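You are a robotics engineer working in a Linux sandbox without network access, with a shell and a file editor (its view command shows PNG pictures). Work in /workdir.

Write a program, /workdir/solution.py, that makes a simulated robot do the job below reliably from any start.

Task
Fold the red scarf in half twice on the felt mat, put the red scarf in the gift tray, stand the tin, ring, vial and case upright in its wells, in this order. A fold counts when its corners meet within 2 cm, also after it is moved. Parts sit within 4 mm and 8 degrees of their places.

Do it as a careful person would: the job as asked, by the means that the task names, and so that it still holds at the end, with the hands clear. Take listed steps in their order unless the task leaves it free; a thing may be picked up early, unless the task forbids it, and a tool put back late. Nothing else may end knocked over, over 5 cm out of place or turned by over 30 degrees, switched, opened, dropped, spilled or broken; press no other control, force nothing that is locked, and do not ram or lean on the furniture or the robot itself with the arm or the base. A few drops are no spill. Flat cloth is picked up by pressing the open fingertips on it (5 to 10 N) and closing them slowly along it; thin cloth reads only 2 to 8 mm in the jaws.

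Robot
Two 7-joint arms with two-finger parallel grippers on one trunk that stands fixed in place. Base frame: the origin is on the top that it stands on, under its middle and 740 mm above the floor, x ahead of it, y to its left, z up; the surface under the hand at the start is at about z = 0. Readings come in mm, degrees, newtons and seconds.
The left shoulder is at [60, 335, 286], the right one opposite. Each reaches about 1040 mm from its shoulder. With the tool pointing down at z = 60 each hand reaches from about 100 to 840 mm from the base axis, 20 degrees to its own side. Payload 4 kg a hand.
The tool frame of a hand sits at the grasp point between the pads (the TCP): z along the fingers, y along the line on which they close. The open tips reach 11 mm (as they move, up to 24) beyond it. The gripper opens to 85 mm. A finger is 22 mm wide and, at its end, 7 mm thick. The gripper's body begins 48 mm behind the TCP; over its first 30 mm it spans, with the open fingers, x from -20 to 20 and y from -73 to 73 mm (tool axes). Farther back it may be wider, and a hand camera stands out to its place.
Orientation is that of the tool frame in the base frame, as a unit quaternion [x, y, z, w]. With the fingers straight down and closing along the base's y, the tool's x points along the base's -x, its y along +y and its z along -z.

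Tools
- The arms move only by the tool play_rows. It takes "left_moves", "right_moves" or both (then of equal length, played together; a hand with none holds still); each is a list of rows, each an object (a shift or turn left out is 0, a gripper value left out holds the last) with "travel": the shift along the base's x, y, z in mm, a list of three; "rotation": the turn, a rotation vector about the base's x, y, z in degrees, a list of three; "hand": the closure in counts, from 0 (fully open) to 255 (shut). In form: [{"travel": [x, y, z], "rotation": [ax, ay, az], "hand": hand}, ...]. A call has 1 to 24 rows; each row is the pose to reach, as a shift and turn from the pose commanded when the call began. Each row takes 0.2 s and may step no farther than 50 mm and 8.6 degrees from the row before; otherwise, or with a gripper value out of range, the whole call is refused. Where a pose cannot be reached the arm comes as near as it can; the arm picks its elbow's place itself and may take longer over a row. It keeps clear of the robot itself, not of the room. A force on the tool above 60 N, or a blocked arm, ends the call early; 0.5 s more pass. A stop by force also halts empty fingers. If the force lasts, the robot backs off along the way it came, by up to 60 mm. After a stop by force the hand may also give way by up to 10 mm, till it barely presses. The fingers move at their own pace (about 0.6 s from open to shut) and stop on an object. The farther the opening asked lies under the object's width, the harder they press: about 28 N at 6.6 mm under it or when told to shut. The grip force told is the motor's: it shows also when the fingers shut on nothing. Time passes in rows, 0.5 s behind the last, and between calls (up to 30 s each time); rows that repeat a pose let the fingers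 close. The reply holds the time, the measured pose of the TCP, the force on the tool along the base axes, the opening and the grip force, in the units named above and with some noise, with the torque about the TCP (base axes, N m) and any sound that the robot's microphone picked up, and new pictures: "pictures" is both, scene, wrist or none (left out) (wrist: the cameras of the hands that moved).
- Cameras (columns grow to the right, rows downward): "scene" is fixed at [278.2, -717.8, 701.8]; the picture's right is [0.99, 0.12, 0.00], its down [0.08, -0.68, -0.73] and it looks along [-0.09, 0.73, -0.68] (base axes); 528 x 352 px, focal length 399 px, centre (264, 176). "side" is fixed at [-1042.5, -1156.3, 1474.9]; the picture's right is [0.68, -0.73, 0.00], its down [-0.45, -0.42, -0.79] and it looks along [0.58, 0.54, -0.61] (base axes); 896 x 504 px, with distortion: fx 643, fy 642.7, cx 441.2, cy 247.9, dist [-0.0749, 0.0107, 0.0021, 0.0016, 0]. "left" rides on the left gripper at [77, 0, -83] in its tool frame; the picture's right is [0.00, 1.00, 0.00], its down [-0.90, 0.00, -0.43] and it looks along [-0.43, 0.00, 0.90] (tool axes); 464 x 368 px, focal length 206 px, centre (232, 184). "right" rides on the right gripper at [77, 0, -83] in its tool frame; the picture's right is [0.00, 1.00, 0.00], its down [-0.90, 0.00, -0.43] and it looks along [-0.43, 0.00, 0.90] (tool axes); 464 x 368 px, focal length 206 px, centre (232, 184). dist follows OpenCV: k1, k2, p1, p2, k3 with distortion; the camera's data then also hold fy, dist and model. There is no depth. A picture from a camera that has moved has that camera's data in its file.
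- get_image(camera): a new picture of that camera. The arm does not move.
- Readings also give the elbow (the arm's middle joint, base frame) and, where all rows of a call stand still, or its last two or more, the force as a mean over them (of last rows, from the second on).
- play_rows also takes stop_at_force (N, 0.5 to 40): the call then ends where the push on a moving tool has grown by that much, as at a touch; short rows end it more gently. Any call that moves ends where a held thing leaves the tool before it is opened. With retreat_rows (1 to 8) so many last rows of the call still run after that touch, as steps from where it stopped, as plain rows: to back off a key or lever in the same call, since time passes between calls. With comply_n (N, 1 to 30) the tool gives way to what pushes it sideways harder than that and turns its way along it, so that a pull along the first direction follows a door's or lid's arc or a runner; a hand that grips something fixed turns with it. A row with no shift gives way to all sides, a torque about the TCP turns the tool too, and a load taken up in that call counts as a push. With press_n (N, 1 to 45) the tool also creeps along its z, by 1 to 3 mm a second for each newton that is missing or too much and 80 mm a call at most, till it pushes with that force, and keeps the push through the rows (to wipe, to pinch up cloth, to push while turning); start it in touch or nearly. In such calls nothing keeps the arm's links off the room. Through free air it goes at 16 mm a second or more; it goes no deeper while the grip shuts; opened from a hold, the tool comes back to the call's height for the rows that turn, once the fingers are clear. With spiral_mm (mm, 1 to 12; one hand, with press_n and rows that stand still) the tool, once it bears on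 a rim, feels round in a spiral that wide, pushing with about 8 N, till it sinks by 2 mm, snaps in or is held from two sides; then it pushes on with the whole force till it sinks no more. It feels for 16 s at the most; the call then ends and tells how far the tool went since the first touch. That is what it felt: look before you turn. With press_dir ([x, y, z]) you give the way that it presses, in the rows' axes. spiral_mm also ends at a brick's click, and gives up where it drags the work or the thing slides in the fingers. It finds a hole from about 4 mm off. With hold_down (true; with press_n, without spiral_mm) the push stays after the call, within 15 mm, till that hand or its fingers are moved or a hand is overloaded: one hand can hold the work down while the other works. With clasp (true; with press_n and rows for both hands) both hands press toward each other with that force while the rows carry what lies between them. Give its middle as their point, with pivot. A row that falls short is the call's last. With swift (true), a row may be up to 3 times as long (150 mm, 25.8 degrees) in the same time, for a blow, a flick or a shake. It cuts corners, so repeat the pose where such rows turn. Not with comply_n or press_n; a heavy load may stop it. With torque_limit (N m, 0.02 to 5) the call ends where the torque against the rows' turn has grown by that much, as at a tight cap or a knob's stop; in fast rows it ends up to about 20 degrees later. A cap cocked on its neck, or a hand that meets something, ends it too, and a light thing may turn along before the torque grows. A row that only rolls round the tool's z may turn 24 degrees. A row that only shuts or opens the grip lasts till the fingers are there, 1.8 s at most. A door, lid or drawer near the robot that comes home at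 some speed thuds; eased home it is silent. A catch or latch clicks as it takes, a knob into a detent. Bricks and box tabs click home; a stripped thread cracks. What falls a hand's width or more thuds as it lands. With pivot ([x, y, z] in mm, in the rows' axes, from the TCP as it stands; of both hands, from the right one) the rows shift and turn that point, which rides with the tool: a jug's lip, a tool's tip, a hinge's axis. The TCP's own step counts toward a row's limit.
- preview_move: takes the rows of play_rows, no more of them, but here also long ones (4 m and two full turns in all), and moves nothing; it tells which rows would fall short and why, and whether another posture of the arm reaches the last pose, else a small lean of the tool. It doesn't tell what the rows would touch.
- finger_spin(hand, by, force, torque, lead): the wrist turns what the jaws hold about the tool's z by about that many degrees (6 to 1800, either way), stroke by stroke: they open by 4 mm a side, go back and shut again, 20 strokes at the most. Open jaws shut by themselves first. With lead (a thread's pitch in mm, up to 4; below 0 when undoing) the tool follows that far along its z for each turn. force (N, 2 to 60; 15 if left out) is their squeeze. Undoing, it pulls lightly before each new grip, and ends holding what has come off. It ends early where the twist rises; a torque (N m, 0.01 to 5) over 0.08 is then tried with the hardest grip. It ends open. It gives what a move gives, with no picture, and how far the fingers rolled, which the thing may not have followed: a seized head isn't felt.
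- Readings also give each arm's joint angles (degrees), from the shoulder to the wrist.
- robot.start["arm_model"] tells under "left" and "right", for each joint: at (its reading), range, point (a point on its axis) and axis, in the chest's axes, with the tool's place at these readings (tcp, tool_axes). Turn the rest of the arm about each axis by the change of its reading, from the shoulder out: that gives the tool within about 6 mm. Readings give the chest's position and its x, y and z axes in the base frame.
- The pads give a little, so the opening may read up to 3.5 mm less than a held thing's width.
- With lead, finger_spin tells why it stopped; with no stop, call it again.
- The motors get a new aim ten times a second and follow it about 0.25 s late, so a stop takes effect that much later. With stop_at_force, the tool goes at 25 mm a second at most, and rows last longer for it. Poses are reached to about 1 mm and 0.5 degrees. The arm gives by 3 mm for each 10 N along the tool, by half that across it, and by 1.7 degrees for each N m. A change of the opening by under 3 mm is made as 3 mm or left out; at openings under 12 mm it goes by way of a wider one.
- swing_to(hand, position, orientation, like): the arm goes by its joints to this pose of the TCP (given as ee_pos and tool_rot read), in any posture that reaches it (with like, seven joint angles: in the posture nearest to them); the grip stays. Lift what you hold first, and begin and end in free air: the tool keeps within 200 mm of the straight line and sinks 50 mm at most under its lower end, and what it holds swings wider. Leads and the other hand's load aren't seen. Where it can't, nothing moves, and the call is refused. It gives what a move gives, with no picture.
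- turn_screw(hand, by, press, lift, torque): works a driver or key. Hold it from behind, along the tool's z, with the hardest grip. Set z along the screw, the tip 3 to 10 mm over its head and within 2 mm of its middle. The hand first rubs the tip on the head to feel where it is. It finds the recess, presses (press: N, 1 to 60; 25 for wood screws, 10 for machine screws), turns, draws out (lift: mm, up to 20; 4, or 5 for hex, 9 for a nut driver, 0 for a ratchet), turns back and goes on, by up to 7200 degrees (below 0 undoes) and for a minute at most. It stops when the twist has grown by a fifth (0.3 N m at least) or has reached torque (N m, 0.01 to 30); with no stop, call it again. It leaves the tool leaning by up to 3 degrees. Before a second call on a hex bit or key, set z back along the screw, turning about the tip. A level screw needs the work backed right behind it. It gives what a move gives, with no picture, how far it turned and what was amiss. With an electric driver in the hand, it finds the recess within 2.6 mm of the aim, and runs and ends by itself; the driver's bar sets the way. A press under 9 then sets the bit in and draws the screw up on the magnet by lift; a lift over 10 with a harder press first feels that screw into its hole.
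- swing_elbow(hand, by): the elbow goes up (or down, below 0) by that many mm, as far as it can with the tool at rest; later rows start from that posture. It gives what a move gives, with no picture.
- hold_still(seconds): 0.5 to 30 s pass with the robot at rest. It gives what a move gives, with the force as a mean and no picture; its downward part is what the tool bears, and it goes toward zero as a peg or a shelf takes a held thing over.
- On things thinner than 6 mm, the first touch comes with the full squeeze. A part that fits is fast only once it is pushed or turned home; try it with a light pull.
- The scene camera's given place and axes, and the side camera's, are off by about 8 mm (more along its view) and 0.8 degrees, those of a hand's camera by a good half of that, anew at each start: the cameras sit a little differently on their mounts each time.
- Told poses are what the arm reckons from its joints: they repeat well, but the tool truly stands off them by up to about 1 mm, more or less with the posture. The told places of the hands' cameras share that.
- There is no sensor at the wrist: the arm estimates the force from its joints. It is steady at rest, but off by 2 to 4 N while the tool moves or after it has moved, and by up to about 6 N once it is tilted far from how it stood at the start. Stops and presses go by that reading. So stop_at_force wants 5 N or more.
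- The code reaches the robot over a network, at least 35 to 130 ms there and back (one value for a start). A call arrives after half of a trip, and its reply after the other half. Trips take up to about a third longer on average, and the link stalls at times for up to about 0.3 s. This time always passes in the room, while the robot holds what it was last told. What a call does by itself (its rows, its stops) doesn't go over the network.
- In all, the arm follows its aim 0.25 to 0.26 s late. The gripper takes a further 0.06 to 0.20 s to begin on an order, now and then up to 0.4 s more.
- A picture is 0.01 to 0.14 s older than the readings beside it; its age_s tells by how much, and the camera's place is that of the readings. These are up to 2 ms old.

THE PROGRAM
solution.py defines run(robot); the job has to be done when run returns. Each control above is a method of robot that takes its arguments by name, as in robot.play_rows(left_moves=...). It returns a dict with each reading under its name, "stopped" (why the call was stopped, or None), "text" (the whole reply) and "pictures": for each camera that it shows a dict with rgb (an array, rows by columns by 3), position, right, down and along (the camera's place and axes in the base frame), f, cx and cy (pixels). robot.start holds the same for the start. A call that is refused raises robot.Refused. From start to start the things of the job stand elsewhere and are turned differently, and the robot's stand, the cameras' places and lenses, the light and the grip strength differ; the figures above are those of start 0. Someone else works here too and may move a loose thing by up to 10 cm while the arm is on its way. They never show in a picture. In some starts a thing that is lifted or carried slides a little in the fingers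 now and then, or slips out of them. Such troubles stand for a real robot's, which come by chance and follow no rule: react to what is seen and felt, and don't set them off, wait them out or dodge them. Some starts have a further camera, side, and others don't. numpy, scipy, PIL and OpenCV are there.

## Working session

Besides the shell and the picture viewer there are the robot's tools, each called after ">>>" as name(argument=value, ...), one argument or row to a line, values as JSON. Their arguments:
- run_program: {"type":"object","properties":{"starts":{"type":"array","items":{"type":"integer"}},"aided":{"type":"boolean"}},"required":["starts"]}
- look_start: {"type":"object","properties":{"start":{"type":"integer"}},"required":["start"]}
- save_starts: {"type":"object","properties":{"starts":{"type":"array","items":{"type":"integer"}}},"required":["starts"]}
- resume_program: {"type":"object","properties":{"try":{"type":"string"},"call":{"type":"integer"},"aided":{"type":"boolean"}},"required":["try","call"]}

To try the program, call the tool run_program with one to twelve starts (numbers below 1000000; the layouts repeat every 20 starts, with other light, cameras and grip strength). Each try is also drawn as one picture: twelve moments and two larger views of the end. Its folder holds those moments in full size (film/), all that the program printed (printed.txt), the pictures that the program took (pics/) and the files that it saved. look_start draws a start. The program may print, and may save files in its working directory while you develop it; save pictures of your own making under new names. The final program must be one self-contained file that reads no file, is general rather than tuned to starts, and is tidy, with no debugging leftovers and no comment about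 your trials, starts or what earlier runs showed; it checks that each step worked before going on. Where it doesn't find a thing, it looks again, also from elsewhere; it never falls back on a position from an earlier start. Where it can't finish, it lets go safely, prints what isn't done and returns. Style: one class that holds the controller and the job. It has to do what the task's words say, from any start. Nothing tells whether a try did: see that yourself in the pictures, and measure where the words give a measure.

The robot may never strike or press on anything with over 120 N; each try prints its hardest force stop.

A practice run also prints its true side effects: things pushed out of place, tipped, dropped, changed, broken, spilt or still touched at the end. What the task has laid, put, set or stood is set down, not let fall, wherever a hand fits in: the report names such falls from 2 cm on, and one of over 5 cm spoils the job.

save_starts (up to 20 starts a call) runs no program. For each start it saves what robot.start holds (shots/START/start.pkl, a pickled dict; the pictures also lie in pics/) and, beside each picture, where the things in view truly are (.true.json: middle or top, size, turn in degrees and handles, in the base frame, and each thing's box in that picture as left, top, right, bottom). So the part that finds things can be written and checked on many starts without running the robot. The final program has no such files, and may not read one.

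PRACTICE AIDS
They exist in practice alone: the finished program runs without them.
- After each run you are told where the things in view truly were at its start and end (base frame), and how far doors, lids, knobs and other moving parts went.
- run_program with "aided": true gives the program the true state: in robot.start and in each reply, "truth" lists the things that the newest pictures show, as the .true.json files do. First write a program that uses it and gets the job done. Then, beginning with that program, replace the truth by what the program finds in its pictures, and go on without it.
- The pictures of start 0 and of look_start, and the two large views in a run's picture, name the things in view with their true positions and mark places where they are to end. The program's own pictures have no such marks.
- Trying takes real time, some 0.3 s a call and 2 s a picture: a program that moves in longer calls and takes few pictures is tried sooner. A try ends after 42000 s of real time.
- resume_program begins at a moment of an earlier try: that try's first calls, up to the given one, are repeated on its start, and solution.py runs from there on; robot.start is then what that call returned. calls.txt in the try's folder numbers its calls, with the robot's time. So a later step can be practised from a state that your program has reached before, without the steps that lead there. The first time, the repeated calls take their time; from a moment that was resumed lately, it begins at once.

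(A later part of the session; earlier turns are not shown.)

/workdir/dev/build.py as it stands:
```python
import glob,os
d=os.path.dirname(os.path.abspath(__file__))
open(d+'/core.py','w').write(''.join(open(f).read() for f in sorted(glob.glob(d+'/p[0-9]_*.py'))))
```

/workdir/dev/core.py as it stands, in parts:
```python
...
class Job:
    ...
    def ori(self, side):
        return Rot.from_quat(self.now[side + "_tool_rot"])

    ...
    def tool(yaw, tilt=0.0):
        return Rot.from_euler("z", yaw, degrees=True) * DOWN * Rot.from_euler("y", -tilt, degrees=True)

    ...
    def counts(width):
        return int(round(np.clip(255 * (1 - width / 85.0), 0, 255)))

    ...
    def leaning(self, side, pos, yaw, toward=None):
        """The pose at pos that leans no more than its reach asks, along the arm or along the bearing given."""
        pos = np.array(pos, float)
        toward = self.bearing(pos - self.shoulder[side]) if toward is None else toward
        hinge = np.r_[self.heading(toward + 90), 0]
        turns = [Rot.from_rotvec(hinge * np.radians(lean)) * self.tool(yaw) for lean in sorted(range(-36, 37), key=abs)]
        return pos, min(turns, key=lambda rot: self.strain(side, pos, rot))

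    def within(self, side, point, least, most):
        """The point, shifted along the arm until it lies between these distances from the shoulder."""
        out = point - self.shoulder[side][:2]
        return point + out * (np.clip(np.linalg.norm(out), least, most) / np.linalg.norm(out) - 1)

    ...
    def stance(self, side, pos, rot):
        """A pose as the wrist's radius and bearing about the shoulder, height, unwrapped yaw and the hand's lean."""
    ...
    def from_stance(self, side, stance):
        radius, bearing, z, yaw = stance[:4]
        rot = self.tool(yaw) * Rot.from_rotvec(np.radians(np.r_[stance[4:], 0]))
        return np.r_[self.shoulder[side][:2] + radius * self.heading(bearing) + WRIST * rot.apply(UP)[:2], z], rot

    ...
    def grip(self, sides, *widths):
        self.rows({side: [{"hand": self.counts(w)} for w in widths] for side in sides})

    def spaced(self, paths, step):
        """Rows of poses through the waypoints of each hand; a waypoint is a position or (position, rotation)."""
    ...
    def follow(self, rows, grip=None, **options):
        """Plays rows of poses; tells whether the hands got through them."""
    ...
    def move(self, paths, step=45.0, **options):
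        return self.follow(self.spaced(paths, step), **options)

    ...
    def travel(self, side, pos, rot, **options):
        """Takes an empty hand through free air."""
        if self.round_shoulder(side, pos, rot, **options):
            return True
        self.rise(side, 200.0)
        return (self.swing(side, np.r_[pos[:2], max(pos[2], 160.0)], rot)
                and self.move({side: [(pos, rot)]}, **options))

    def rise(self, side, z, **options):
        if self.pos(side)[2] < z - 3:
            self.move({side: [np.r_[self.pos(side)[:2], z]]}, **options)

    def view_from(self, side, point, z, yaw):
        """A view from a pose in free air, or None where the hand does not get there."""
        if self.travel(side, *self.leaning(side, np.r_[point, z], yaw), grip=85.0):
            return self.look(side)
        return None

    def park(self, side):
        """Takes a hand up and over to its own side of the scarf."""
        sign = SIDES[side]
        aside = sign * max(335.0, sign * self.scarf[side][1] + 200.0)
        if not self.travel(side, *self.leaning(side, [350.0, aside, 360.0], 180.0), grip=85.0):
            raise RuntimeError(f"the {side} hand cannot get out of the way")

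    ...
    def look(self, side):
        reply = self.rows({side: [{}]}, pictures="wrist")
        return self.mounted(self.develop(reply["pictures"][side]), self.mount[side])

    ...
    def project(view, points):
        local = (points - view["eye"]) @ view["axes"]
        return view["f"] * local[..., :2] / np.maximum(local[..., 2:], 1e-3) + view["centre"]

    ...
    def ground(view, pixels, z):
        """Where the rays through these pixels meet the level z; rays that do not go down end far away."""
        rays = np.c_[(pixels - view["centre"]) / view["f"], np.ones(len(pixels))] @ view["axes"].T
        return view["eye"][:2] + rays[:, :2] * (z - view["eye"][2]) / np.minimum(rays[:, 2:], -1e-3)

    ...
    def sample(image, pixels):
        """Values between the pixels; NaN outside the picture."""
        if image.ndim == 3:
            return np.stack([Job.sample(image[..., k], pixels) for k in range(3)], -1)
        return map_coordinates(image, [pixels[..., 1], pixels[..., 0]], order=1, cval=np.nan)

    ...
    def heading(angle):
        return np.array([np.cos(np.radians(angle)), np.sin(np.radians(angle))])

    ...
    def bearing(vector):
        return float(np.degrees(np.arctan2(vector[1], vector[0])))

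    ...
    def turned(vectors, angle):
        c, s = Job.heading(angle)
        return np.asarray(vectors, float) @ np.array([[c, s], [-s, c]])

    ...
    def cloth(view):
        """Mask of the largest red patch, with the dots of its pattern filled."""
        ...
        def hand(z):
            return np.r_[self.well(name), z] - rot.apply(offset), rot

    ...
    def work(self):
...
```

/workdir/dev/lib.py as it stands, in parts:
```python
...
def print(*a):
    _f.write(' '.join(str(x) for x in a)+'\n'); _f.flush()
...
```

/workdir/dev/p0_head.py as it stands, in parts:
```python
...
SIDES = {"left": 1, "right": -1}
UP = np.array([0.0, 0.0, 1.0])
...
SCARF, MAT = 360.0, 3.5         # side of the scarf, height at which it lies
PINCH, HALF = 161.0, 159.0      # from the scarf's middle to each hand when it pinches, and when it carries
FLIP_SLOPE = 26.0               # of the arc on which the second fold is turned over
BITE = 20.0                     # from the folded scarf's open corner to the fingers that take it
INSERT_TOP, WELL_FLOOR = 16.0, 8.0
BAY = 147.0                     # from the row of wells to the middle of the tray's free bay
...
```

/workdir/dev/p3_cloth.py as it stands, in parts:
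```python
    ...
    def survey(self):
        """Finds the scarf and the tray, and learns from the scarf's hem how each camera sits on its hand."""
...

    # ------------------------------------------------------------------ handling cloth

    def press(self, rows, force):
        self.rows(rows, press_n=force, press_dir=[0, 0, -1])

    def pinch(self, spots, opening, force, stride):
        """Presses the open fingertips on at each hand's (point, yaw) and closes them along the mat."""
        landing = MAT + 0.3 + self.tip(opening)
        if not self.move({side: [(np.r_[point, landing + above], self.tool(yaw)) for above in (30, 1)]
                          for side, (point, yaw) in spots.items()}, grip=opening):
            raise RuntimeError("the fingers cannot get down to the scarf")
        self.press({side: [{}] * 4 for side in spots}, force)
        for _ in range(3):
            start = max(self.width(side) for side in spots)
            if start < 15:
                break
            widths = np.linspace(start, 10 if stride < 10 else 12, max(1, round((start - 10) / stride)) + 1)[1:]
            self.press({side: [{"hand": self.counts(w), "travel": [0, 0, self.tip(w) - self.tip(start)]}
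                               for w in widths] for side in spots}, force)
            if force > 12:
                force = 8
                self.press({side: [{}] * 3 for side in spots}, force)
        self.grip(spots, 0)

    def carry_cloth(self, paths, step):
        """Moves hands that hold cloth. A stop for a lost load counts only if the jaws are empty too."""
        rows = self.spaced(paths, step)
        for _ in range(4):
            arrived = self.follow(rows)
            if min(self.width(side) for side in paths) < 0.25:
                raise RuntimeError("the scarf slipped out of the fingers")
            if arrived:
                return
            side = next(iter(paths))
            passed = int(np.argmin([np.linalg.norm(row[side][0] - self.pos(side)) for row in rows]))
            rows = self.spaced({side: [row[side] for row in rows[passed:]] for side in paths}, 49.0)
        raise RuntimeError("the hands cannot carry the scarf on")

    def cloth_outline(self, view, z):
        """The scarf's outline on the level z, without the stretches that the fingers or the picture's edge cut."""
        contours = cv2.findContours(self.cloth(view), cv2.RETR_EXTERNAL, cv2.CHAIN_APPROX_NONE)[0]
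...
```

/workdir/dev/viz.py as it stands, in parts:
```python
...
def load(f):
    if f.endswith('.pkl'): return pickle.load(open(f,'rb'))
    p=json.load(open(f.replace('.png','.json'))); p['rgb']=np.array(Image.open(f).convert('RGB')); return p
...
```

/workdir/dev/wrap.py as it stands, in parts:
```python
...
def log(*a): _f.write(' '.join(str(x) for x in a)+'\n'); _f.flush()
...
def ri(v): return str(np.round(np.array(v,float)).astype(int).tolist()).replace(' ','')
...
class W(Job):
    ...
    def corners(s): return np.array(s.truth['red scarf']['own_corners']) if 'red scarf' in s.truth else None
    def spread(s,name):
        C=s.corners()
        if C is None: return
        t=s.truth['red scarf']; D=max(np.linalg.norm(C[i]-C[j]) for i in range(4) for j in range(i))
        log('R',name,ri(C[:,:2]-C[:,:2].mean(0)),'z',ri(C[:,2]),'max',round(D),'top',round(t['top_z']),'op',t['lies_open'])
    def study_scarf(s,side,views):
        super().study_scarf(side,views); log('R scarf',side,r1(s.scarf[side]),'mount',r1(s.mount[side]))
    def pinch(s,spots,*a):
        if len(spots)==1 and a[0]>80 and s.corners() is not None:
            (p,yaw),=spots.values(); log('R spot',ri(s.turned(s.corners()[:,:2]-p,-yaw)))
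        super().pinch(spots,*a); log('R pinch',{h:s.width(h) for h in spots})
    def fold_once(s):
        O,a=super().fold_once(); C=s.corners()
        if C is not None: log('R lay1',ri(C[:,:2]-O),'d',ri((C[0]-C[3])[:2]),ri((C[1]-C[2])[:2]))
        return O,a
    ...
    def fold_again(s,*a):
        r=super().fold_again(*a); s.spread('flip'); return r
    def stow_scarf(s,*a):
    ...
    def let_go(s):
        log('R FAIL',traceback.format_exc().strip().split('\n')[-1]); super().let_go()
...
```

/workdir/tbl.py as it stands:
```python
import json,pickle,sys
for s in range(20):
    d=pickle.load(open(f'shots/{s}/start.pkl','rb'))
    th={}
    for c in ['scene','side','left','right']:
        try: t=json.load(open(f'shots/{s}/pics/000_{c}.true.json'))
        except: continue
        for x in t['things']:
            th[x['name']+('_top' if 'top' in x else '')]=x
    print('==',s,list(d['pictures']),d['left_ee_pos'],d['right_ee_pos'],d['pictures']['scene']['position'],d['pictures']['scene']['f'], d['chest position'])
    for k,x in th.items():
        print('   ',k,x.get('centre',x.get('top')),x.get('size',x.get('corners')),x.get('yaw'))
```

```bash
cd /workdir
python3 - <<'E'
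import re
p=open('dev/p3_cloth.py').read()
head=p[:p.index('    # ------------------------------------------------------------------ handling cloth')]
body='''    # ------------------------------------------------------------------ handling cloth

    def press(self, rows, force):
        self.rows(rows, press_n=force, press_dir=[0, 0, -1])

    def squeeze(self, sides, start, end, force, rows=1):
        """Changes the opening while the fingertips stay pressed on the mat."""
        self.press({side: [{"hand": self.counts(w), "travel": [0, 0, self.tip(w) - self.tip(start)]}
                           for w in np.linspace(start, end, rows + 1)[1:]] for side in sides}, force)

    def ridge(self, side, outward):
        """How deep the hem is notched between the fingers, as it is where the cloth has risen between them."""
        view = self.look(side)
        along, out = np.meshgrid(np.arange(-36.0, 37.0), np.arange(-5.0, 40.0, 0.5), indexing="ij")
        points = self.pos(side)[:2] + self.turned(np.dstack([out, along]), outward)
        tones = self.sample(view["tones"], self.project(view, np.dstack([points, np.full(out.shape, MAT)])))
        hem, along = np.where((tones[..., 1] > 0.55) & (tones[..., 2] > -0.3), out, -5.0).max(1), along[:, 0]
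        beside = np.abs(along) > 20
        return (np.polyval(np.polyfit(along[beside], hem[beside], 1), along) - hem)[np.abs(along) < 8].max()

    def pinch(self, spots, angle):
        """Presses the open fingertips on at each hand's spot by an edge and closes them on a ridge of cloth."""
        empty = list(spots)
        for attempt in range(4):
            landing = MAT + 1.3 + self.tip(SPAN)
            turn = {side: self.tool(angle + 180 + 90 * SIDES[side] + BIAS + 3 * attempt) for side in empty}
            if not self.move({side: [(np.r_[spots[side], landing + above], turn[side]) for above in (20, 0)]
                              for side in empty}, grip=SPAN):
                raise RuntimeError("the fingers cannot get down to the scarf")
            self.press({side: [{}] * 4 for side in empty}, 42.0)
            self.squeeze(empty, SPAN, 15.0, 42.0)
            self.press({side: [{}] * 3 for side in empty}, 8.0)
            risen = [side for side in empty if self.ridge(side, angle + 90 * SIDES[side]) > 2.3 or attempt > 1]
            flat = [side for side in empty if side not in risen]
            if risen:
                self.grip(risen, 0)
            if flat:
                self.squeeze(flat, 15.0, SPAN, 6.0, rows=4)
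            empty = flat + [side for side in risen if self.width(side) < 1.0]
            if not empty:
                return
            self.move({side: [self.pos(side) + 20 * UP] for side in empty})
        raise RuntimeError("the fingers get no hold of the scarf")

    def carry_cloth(self, paths, step):
        """Moves hands that hold cloth. A stop for a lost load counts only if the jaws are empty too."""
        rows = self.spaced(paths, step)
        for _ in range(4):
            arrived = self.follow(rows)
            if min(self.width(side) for side in paths) < 0.25:
                raise RuntimeError("the scarf slipped out of the fingers")
            if arrived:
                return
            side = next(iter(paths))
            passed = int(np.argmin([np.linalg.norm(row[side][0] - self.pos(side)) for row in rows]))
            rows = self.spaced({side: [row[side] for row in rows[passed:]] for side in paths}, 49.0)
        raise RuntimeError("the hands cannot carry the scarf on")

    def cloth_outline(self, view, z):
        """The scarf's outline on the level z."""
        contours = cv2.findContours(self.cloth(view), cv2.RETR_EXTERNAL, cv2.CHAIN_APPROX_NONE)[0]
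        if not contours or len(contours[0]) < 40:
            raise RuntimeError("the scarf is not where it was laid")
        return self.ground(view, contours[0][:, 0].astype(float), z)

    @staticmethod
    def corner(outline, signs):
        """Where the outermost edges meet at the corner that points along these signs of x and y."""
        points = outline * signs
        tip = points[points.sum(1).argmax()]
        return points[np.linalg.norm(points - tip, axis=1) < 25].max(0) * signs

    def fold_once(self):
        """Lifts the scarf by the middles of two opposite edges and lays it down halved. Both hands keep hold."""
        middle, angle = self.scarf["left"][:2], self.scarf["left"][2]
        spots = {side: self.scarf[side][:2] + self.turned([0, sign * PINCH], self.scarf[side][2])
                 for side, sign in SIDES.items()}
        for side, sign in SIDES.items():
            if not self.travel(side, np.r_[spots[side], 130.0], self.tool(angle + 180 + 90 * sign)):
                raise RuntimeError("the scarf's edge is out of reach")
        self.pinch(spots, angle)

        def both(waypoints):
            return {side: [self.leaning(side, np.r_[point + self.turned([0, sign * HALF], angle), z],
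                                        angle + 180 + 90 * sign, angle + 90) for point, z in waypoints]
                    for side, sign in SIDES.items()}

        hang = middle + self.turned([590.0 - middle[0], np.clip(100.0 - middle[1], -25, 110)], angle)
        self.carry_cloth(both([(middle, 100), (middle, 235), ((middle + hang) / 2, 235), (hang, 235)]), 35.0)
        self.rows({side: [{}] * 5 for side in SIDES})
        back = -self.heading(angle)
        self.carry_cloth(both([(hang + back * run, z) for run, z in ((30, 222), (55, 190), (255, 50), (280, 36))]), 25.0)
        return hang + back * 280, angle

    def fold_again(self, crease, angle):
        """The left hand turns its end of the crease over onto the other one. Gives the open corner."""
        def at(x, y, z):
            return np.r_[crease + self.turned([x, y], angle), z]

        def outline(x, y, z):
            view = self.view_from("right", self.within("right", at(x, y, 0)[:2], 250, 660), z, 180.0 + angle)
            if view is None:
                raise RuntimeError("the right hand cannot get over the scarf to look at it")
            return self.turned(self.cloth_outline(view, MAT + 1) - crease, -angle)

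        self.grip(["right"], 26.0)
        self.move({"right": [at(-5, -HALF, 110)]})
        half = outline(150, -100, 240.0)
        far, near = self.corner(half, (1, 1)), self.corner(half, (1, -1))
        shift = self.flip_shift(far, near)
        self.travel("right", *self.leaning("right", at(110, -HALF - 300, 240), 180.0))
        path = []
        for phase in np.arange(1, 13) / 12:
            bulge, drift = 0.9 * HALF * np.sin(np.pi * phase), 50.0 * phase
            ahead, up = bulge * self.heading(FLIP_SLOPE) + (drift, 0.7 * drift)
            path.append((at(ahead + phase * shift[0], HALF * np.cos(np.pi * phase) + phase * shift[1], 36 + up),
                         self.tool(270.0 + angle - 180 * phase)))
        self.carry_cloth({"left": path + [at(shift[0], shift[1] - HALF, 40)]}, 25.0)
        self.grip(["left"], 26.0)
        self.move({"left": [self.pos("left") + 70 * UP, at(80, -60, 190)]})
        self.park("left")
        quarter = outline(near[0] - 50, near[1] + 20, 130.0)
        return at(*self.corner(quarter, (1, -1)), 0)[:2]

    def flip_shift(self, far, near):
        return np.array([0.0, 2.0])

    def blade(self, point, bearing, width, roll):
        """The right hand's pose when its outer finger stands on the mat at point and faces along the bearing."""
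        ahead = np.r_[self.heading(bearing), 0]
        lean = Rot.from_rotvec(np.cross(ahead, UP) * np.radians(roll))
        rot = lean * self.tool(bearing + 90)
        edge = np.r_[point, MAT + 7 * np.sin(np.radians(roll))]
        return edge + lean.apply(ahead) * width / 2 - rot.apply(UP) * self.tip(width), rot

    def plough(self, stations):
        """Slides the outer finger over the mat through stations (x, y, bearing, opening, roll), pushing the cloth."""
        stations = np.array(stations, float)
        start, rot = self.blade(stations[0, :2], *stations[0, 2:])
        self.rise("right", 60.0)
        if not (self.travel("right", start + 35 * UP, rot, grip=stations[0, 3])
                and self.move({"right": [(start + 1.5 * UP, rot)]})):
            raise RuntimeError("the fingers cannot get down beside the scarf's corner")
        self.press({"right": [{}] * 5}, 12.0)
        rows = []
        for a, b in zip(stations, stations[1:]):
            for station in np.linspace(a, b, int(np.ceil((np.abs(b - a) / (6, 6, 7, 8, 3)).max())) + 1)[1:]:
                pos, turn = self.blade(station[:2], *station[2:])
                rows.append({"hand": self.counts(station[3]), "travel": (pos - start).tolist(),
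                             "rotation": np.degrees((turn * rot.inv()).as_rotvec()).tolist()})
        self.press({"right": rows}, 12.0)

    def gather(self, point, bearing, span):
        """Stations that close the jaws along the bearing, the inner finger standing still, from this opening."""
        return [(*(point + self.heading(bearing) * (span - width)), bearing, width, roll)
                for width, roll in ((span, ROLL), (32.0, ROLL), (12.0, 0.0))]

    def take_corners(self, corner, angle):
        """Pushes the four corners together from two sides, then gathers them into the right hand."""
        def at(x, y):
            return corner + self.turned([x, y], angle)

        inward = self.heading(135.0 + angle)
        self.plough([(*at(-9, y), 90 + angle, GATHER, ROLL) for y in (-4, NUDGE)])
        self.move({"right": [self.pos("right") + np.r_[at(0, -4) - corner, 2], self.pos("right") + 30 * UP]})
        stations = ([(*at(x, NUDGE), 180 + angle, GATHER, ROLL) for x in (6, -NUDGE)]
                    + self.gather(at(-NUDGE, NUDGE), 135 + angle, GATHER))
        for _ in range(3):
            self.plough(stations)
            self.grip(["right"], 0)
            spot = self.pos("right")
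            lift = [spot + np.r_[inward * run, up] for run, up in ((3, 15), (20, 40), (55, 55))]
            self.move({"right": lift}, step=15.0)
            if self.left_behind(spot, inward) > 15 and self.width("right") > 0.25:
                return
            self.move({"right": lift[::-1] + [spot + 3 * UP]}, step=15.0)
            self.grip(["right"], 15, 25)
            stations = self.gather(spot[:2] - 8 * inward, 135 + angle, 44.0)
        raise RuntimeError("the fingers do not get all layers of the scarf")

    def left_behind(self, spot, inward):
        return np.linalg.norm(self.cloth_outline(self.look("right"), MAT) - spot[:2], axis=1).min()

    def stow_scarf(self, corner, angle):
        """Lets the folded scarf hang from its four corners and lays it in the bay along a diagonal."""
        self.take_corners(corner, angle)
        here, inward = self.pos("right")[:2], self.heading(135.0 + angle)
        self.carry_cloth({"right": [self.leaning("right", np.r_[here + inward * run, z], 225.0 + angle)
                                    for run, z in ((45, 170), (60, DROOP + 90))]}, 30.0)
        bay = self.insert[:2] + self.turned([0, BAY + 3], self.insert[5])
        trail = max((self.insert[5] + a for a in (135.0, 45.0)), key=lambda a: min(
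            np.linalg.norm(bay + run * self.heading(a) - self.shoulder["right"][:2]) for run in (115, -55)))

        def over(run, z):
            return self.leaning("right", np.r_[bay + run * self.heading(trail), z], trail + 90)

        start = self.stance("right", self.pos("right"), self.ori("right"))
        end = self.stance("right", *over(115, DROOP + 90))
        self.carry_cloth({"right": [self.from_stance("right", start + f * (end - start))
                                    for f in np.arange(1, 5) / 4]}, 30.0)
        self.rows({"right": [{}] * 5})
        self.carry_cloth({"right": [over(*p) for p in ((115, DROOP + 35), (95, DROOP + 5), (-20, 62), (-55, 32))]}, 20.0)
        self.grip(["right"], 15, 25)
        self.move({"right": [self.pos("right") + 30 * UP, over(-45, 110)]})
        view = self.view_from("right", self.within("right", bay, 260, 640), 220.0, 180.0)
        x, y = self.turned(self.cloth_outline(view, 10.0) - self.insert[:2], -self.insert[5]).T
        self.report_bay(x, y)
        if np.abs(x).max() > 118 or np.abs(y - BAY).max() > 118:
            raise RuntimeError("the scarf does not lie inside the tray's bay")

    def report_bay(self, x, y):
        pass
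'''
open('dev/p3_cloth.py','w').write(head+body)
h=open('dev/p0_head.py').read()
h=h.replace('''BITE = 20.0                     # from the folded scarf's open corner to the fingers that take it
''','''SPAN, BIAS = 32.0, 5.0          # opening of the jaws for that pinch, and their turn against the edge
NUDGE, GATHER = 18.0, 64.0      # how far the four corners are pushed together, and the opening that takes them
ROLL = 8.0                      # lifts the inner finger clear of the cloth while the outer one pushes
DROOP = 180.0                   # length of the folded scarf as it hangs from its corners
''')
open('dev/p0_head.py','w').write(h)
w=open('dev/wrap.py').read()
a=w.index('    def pinch(s'); b=w.index('    def fold_once')
w=w[:a]+'''    def ridge(s,h,o):
        r=super().ridge(h,o); log('R ridge',h,round(r,1),s.width(h)); return r
    def pinch(s,spots,*a):
        super().pinch(spots,*a); log('R pinch',[s.width(h) for h in spots],'g',[s.now[h+'_grip_force'] for h in spots])
    def plough(s,st):
        super().plough(st); s.spread('plough',np.array(st[-1][:2]))
    def left_behind(s,spot,inward):
        r=super().left_behind(spot,inward); s.spread(f'lifted {r:.0f} w{s.width("right")}'); return r
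    def report_bay(s,x,y): log('R bay',ri([x.min(),x.max(),y.min()-BAY,y.max()-BAY]))
    def cloth_only(s):
        try:
            s.survey(); O,a=s.fold_once(); s.stow_scarf(s.fold_again(O,a),a)
        except (RuntimeError,s.robot.Refused) as e: s.let_go(); print(e)
'''+w[b:]
w=w.replace("def spread(s,name):","def spread(s,name,ref=None):").replace("ri(C[:,:2]-C[:,:2].mean(0))","ri(C[:,:2]-(C[:,:2].mean(0) if ref is None else ref))")
w=w.replace("r=super().fold_again(*a); s.spread('flip'); return r","r=super().fold_again(*a); s.spread('flip',r); return r")
open('dev/wrap.py','w').write(w)
E
python3 dev/build.py; python3 tbl.py | head -24; cat > solution.py <<'E'
import sys; sys.path.insert(0,'/workdir/dev')
from wrap import *
def run(robot): W(robot).cloth_only()
E
```

```text
== 0 ['scene', 'right', 'left', 'side'] [426.1, 172.0, 248.2] [410.8, -207.2, 336.5] [ 278.2 -717.8  701.8] 399.2 [-0.0, -0.1, 285.8]
    red scarf [400.0, 353.0, 3.0] [[220.0, 533.0, 3.0], [220.0, 173.0, 3.0], [580.0, 173.0, 3.0], [580.0, 533.0, 3.0]] None
    felt mat_top [460.0, 373.0, 3.0] [580.0, 540.0] 90.0
    gift tray_top [292.0, -37.0, 4.0] [214.0, 212.0] 90.0
    hair pin tin [81.0, -224.0, 13.0] [50.0, 50.0, 25.0] -163.0
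    wooden scarf ring [187.0, -309.0, 13.0] [32.0, 32.0, 26.0] 4.0
    glitter vial [101.0, -143.0, 21.0] [23.0, 23.0, 42.0] -26.0
    brooch case [392.0, -306.0, 15.0] [44.0, 44.0, 29.0] -133.0
    small wicker basket [504.0, -78.0, 20.0] [320.0, 170.0, 40.0] -91.0
    gift tray [292.0, -77.0, 15.0] [300.0, 218.0, 30.0] -90.0
    bare hair stick [232.0, -446.0, 22.0] [13.0, 13.0, 179.0] -90.0
== 1 ['scene', 'right', 'left', 'side'] [450.3, 93.2, 244.2] [545.0, -363.7, 264.3] [ 407.1 -695.6  743.9] 416.0 [0.1, -0.0, 285.6]
    red scarf [400.0, 353.0, 3.0] [[220.0, 533.0, 3.0], [220.0, 173.0, 3.0], [580.0, 173.0, 3.0], [580.0, 533.0, 3.0]] None
    felt mat_top [460.0, 373.0, 3.0] [580.0, 540.0] 90.0
    gift tray_top [292.0, -37.0, 4.0] [214.0, 212.0] 90.0
    hair pin tin [217.0, -318.0, 13.0] [50.0, 50.0, 25.0] 50.0
    wooden scarf ring [302.0, -301.0, 13.0] [32.0, 32.0, 26.0] -33.0
    glitter vial [503.0, -315.0, 21.0] [23.0, 23.0, 42.0] 85.0
    brooch case [396.0, -309.0, 15.0] [44.0, 44.0, 29.0] -169.0
    small wicker basket [566.0, -109.0, 20.0] [320.0, 170.0, 40.0] -74.0
    hair stick pattern card [619.0, -645.0, 133.0] [420.0, 193.0, 265.0] -90.0
    gift tray [292.0, -77.0, 15.0] [300.0, 218.0, 30.0] -90.0
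    bare hair stick [232.0, -522.0, 22.0] [13.0, 13.0, 179.0] -90.0
    stick rest [210.0, -485.0, 11.0] [115.0, 85.0, 22.0] -90.0Traceback (most recent call last):
  File "/workdir/tbl.py", line 12, in <module>
    print('   ',k,x.get('centre',x.get('top')),x.get('size',x.get('corners')),x.get('yaw'))
    ~~~~~^^^^^^^^^^^^^^^^^^^^^^^^^^^^^^^^^^^^^^^^^^^^^^^^^^^^^^^^^^^^^^^^^^^^^^^^^^^^^^^^^^
BrokenPipeError: [Errno 32] Broken pipe
```

```bash
cd /workdir; cat > solution.py <<'E'
import sys; sys.path.insert(0,'/workdir/dev')
from wrap import *
def run(robot): W(robot).work()
E
python3 - <<'E'
import pickle,json,glob
for s in range(20):
    T={}
    for f in glob.glob(f'shots/{s}/**/*.true.json',recursive=True):
        d=json.load(open(f)); d=d if isinstance(d,list) else d.get('things',d)
        for x in d:
            if 'centre' in x: T[x['name']]=[int(v) for v in x['centre'][:2]]
    print(s,*[T.get(k) for k in ('red scarf','hair pin tin','wooden scarf ring','glitter vial','brooch case')])
E
```

```text
0 [400, 353] [81, -224] [187, -309] [101, -143] [392, -306]
1 [400, 353] [217, -318] [302, -301] [503, -315] [396, -309]
2 [400, 153] [545, -533] [162, -542] [370, -502] [302, -531]
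3 [400, 353] [21, -241] [322, -288] [374, -270] [108, -138]
4 [400, 53] [566, -609] [144, -638] [202, -559] [487, -625]
5 [400, 353] [571, -369] [125, -100] [258, -361] [419, -350]
6 [400, -47] [269, -767] [412, -722] [91, -730] [123, -661]
7 [400, 353] [210, -329] [321, -326] [134, -225] [548, -322]
8 [400, 353] [267, -333] [85, -215] [419, -371] [506, -316]
9 [350, -97] [11, -748] [230, -786] [86, -677] [464, -746]
10 [400, 353] [593, -300] [355, -286] [115, -228] [450, -291]
11 [400, 53] [389, -616] [167, -580] [100, -637] [513, -626]
12 [350, 3] [75, -614] [369, -690] [469, -695] [290, -664]
13 [400, 53] [490, -626] [248, -629] [131, -597] [358, -616]
14 [400, 53] [150, -597] [526, -609] [460, -618] [389, -598]
15 [350, 3] [44, -629] [260, -647] [366, -710] [429, -690]
16 [400, 303] [237, -346] [433, -378] [605, -348] [329, -384]
17 [400, 353] [338, -333] [109, -187] [527, -282] [194, -327]
18 [350, 353] [373, -303] [189, -349] [449, -348] [179, -275]
19 [350, 3] [191, -636] [418, -670] [38, -625] [319, -651]
```

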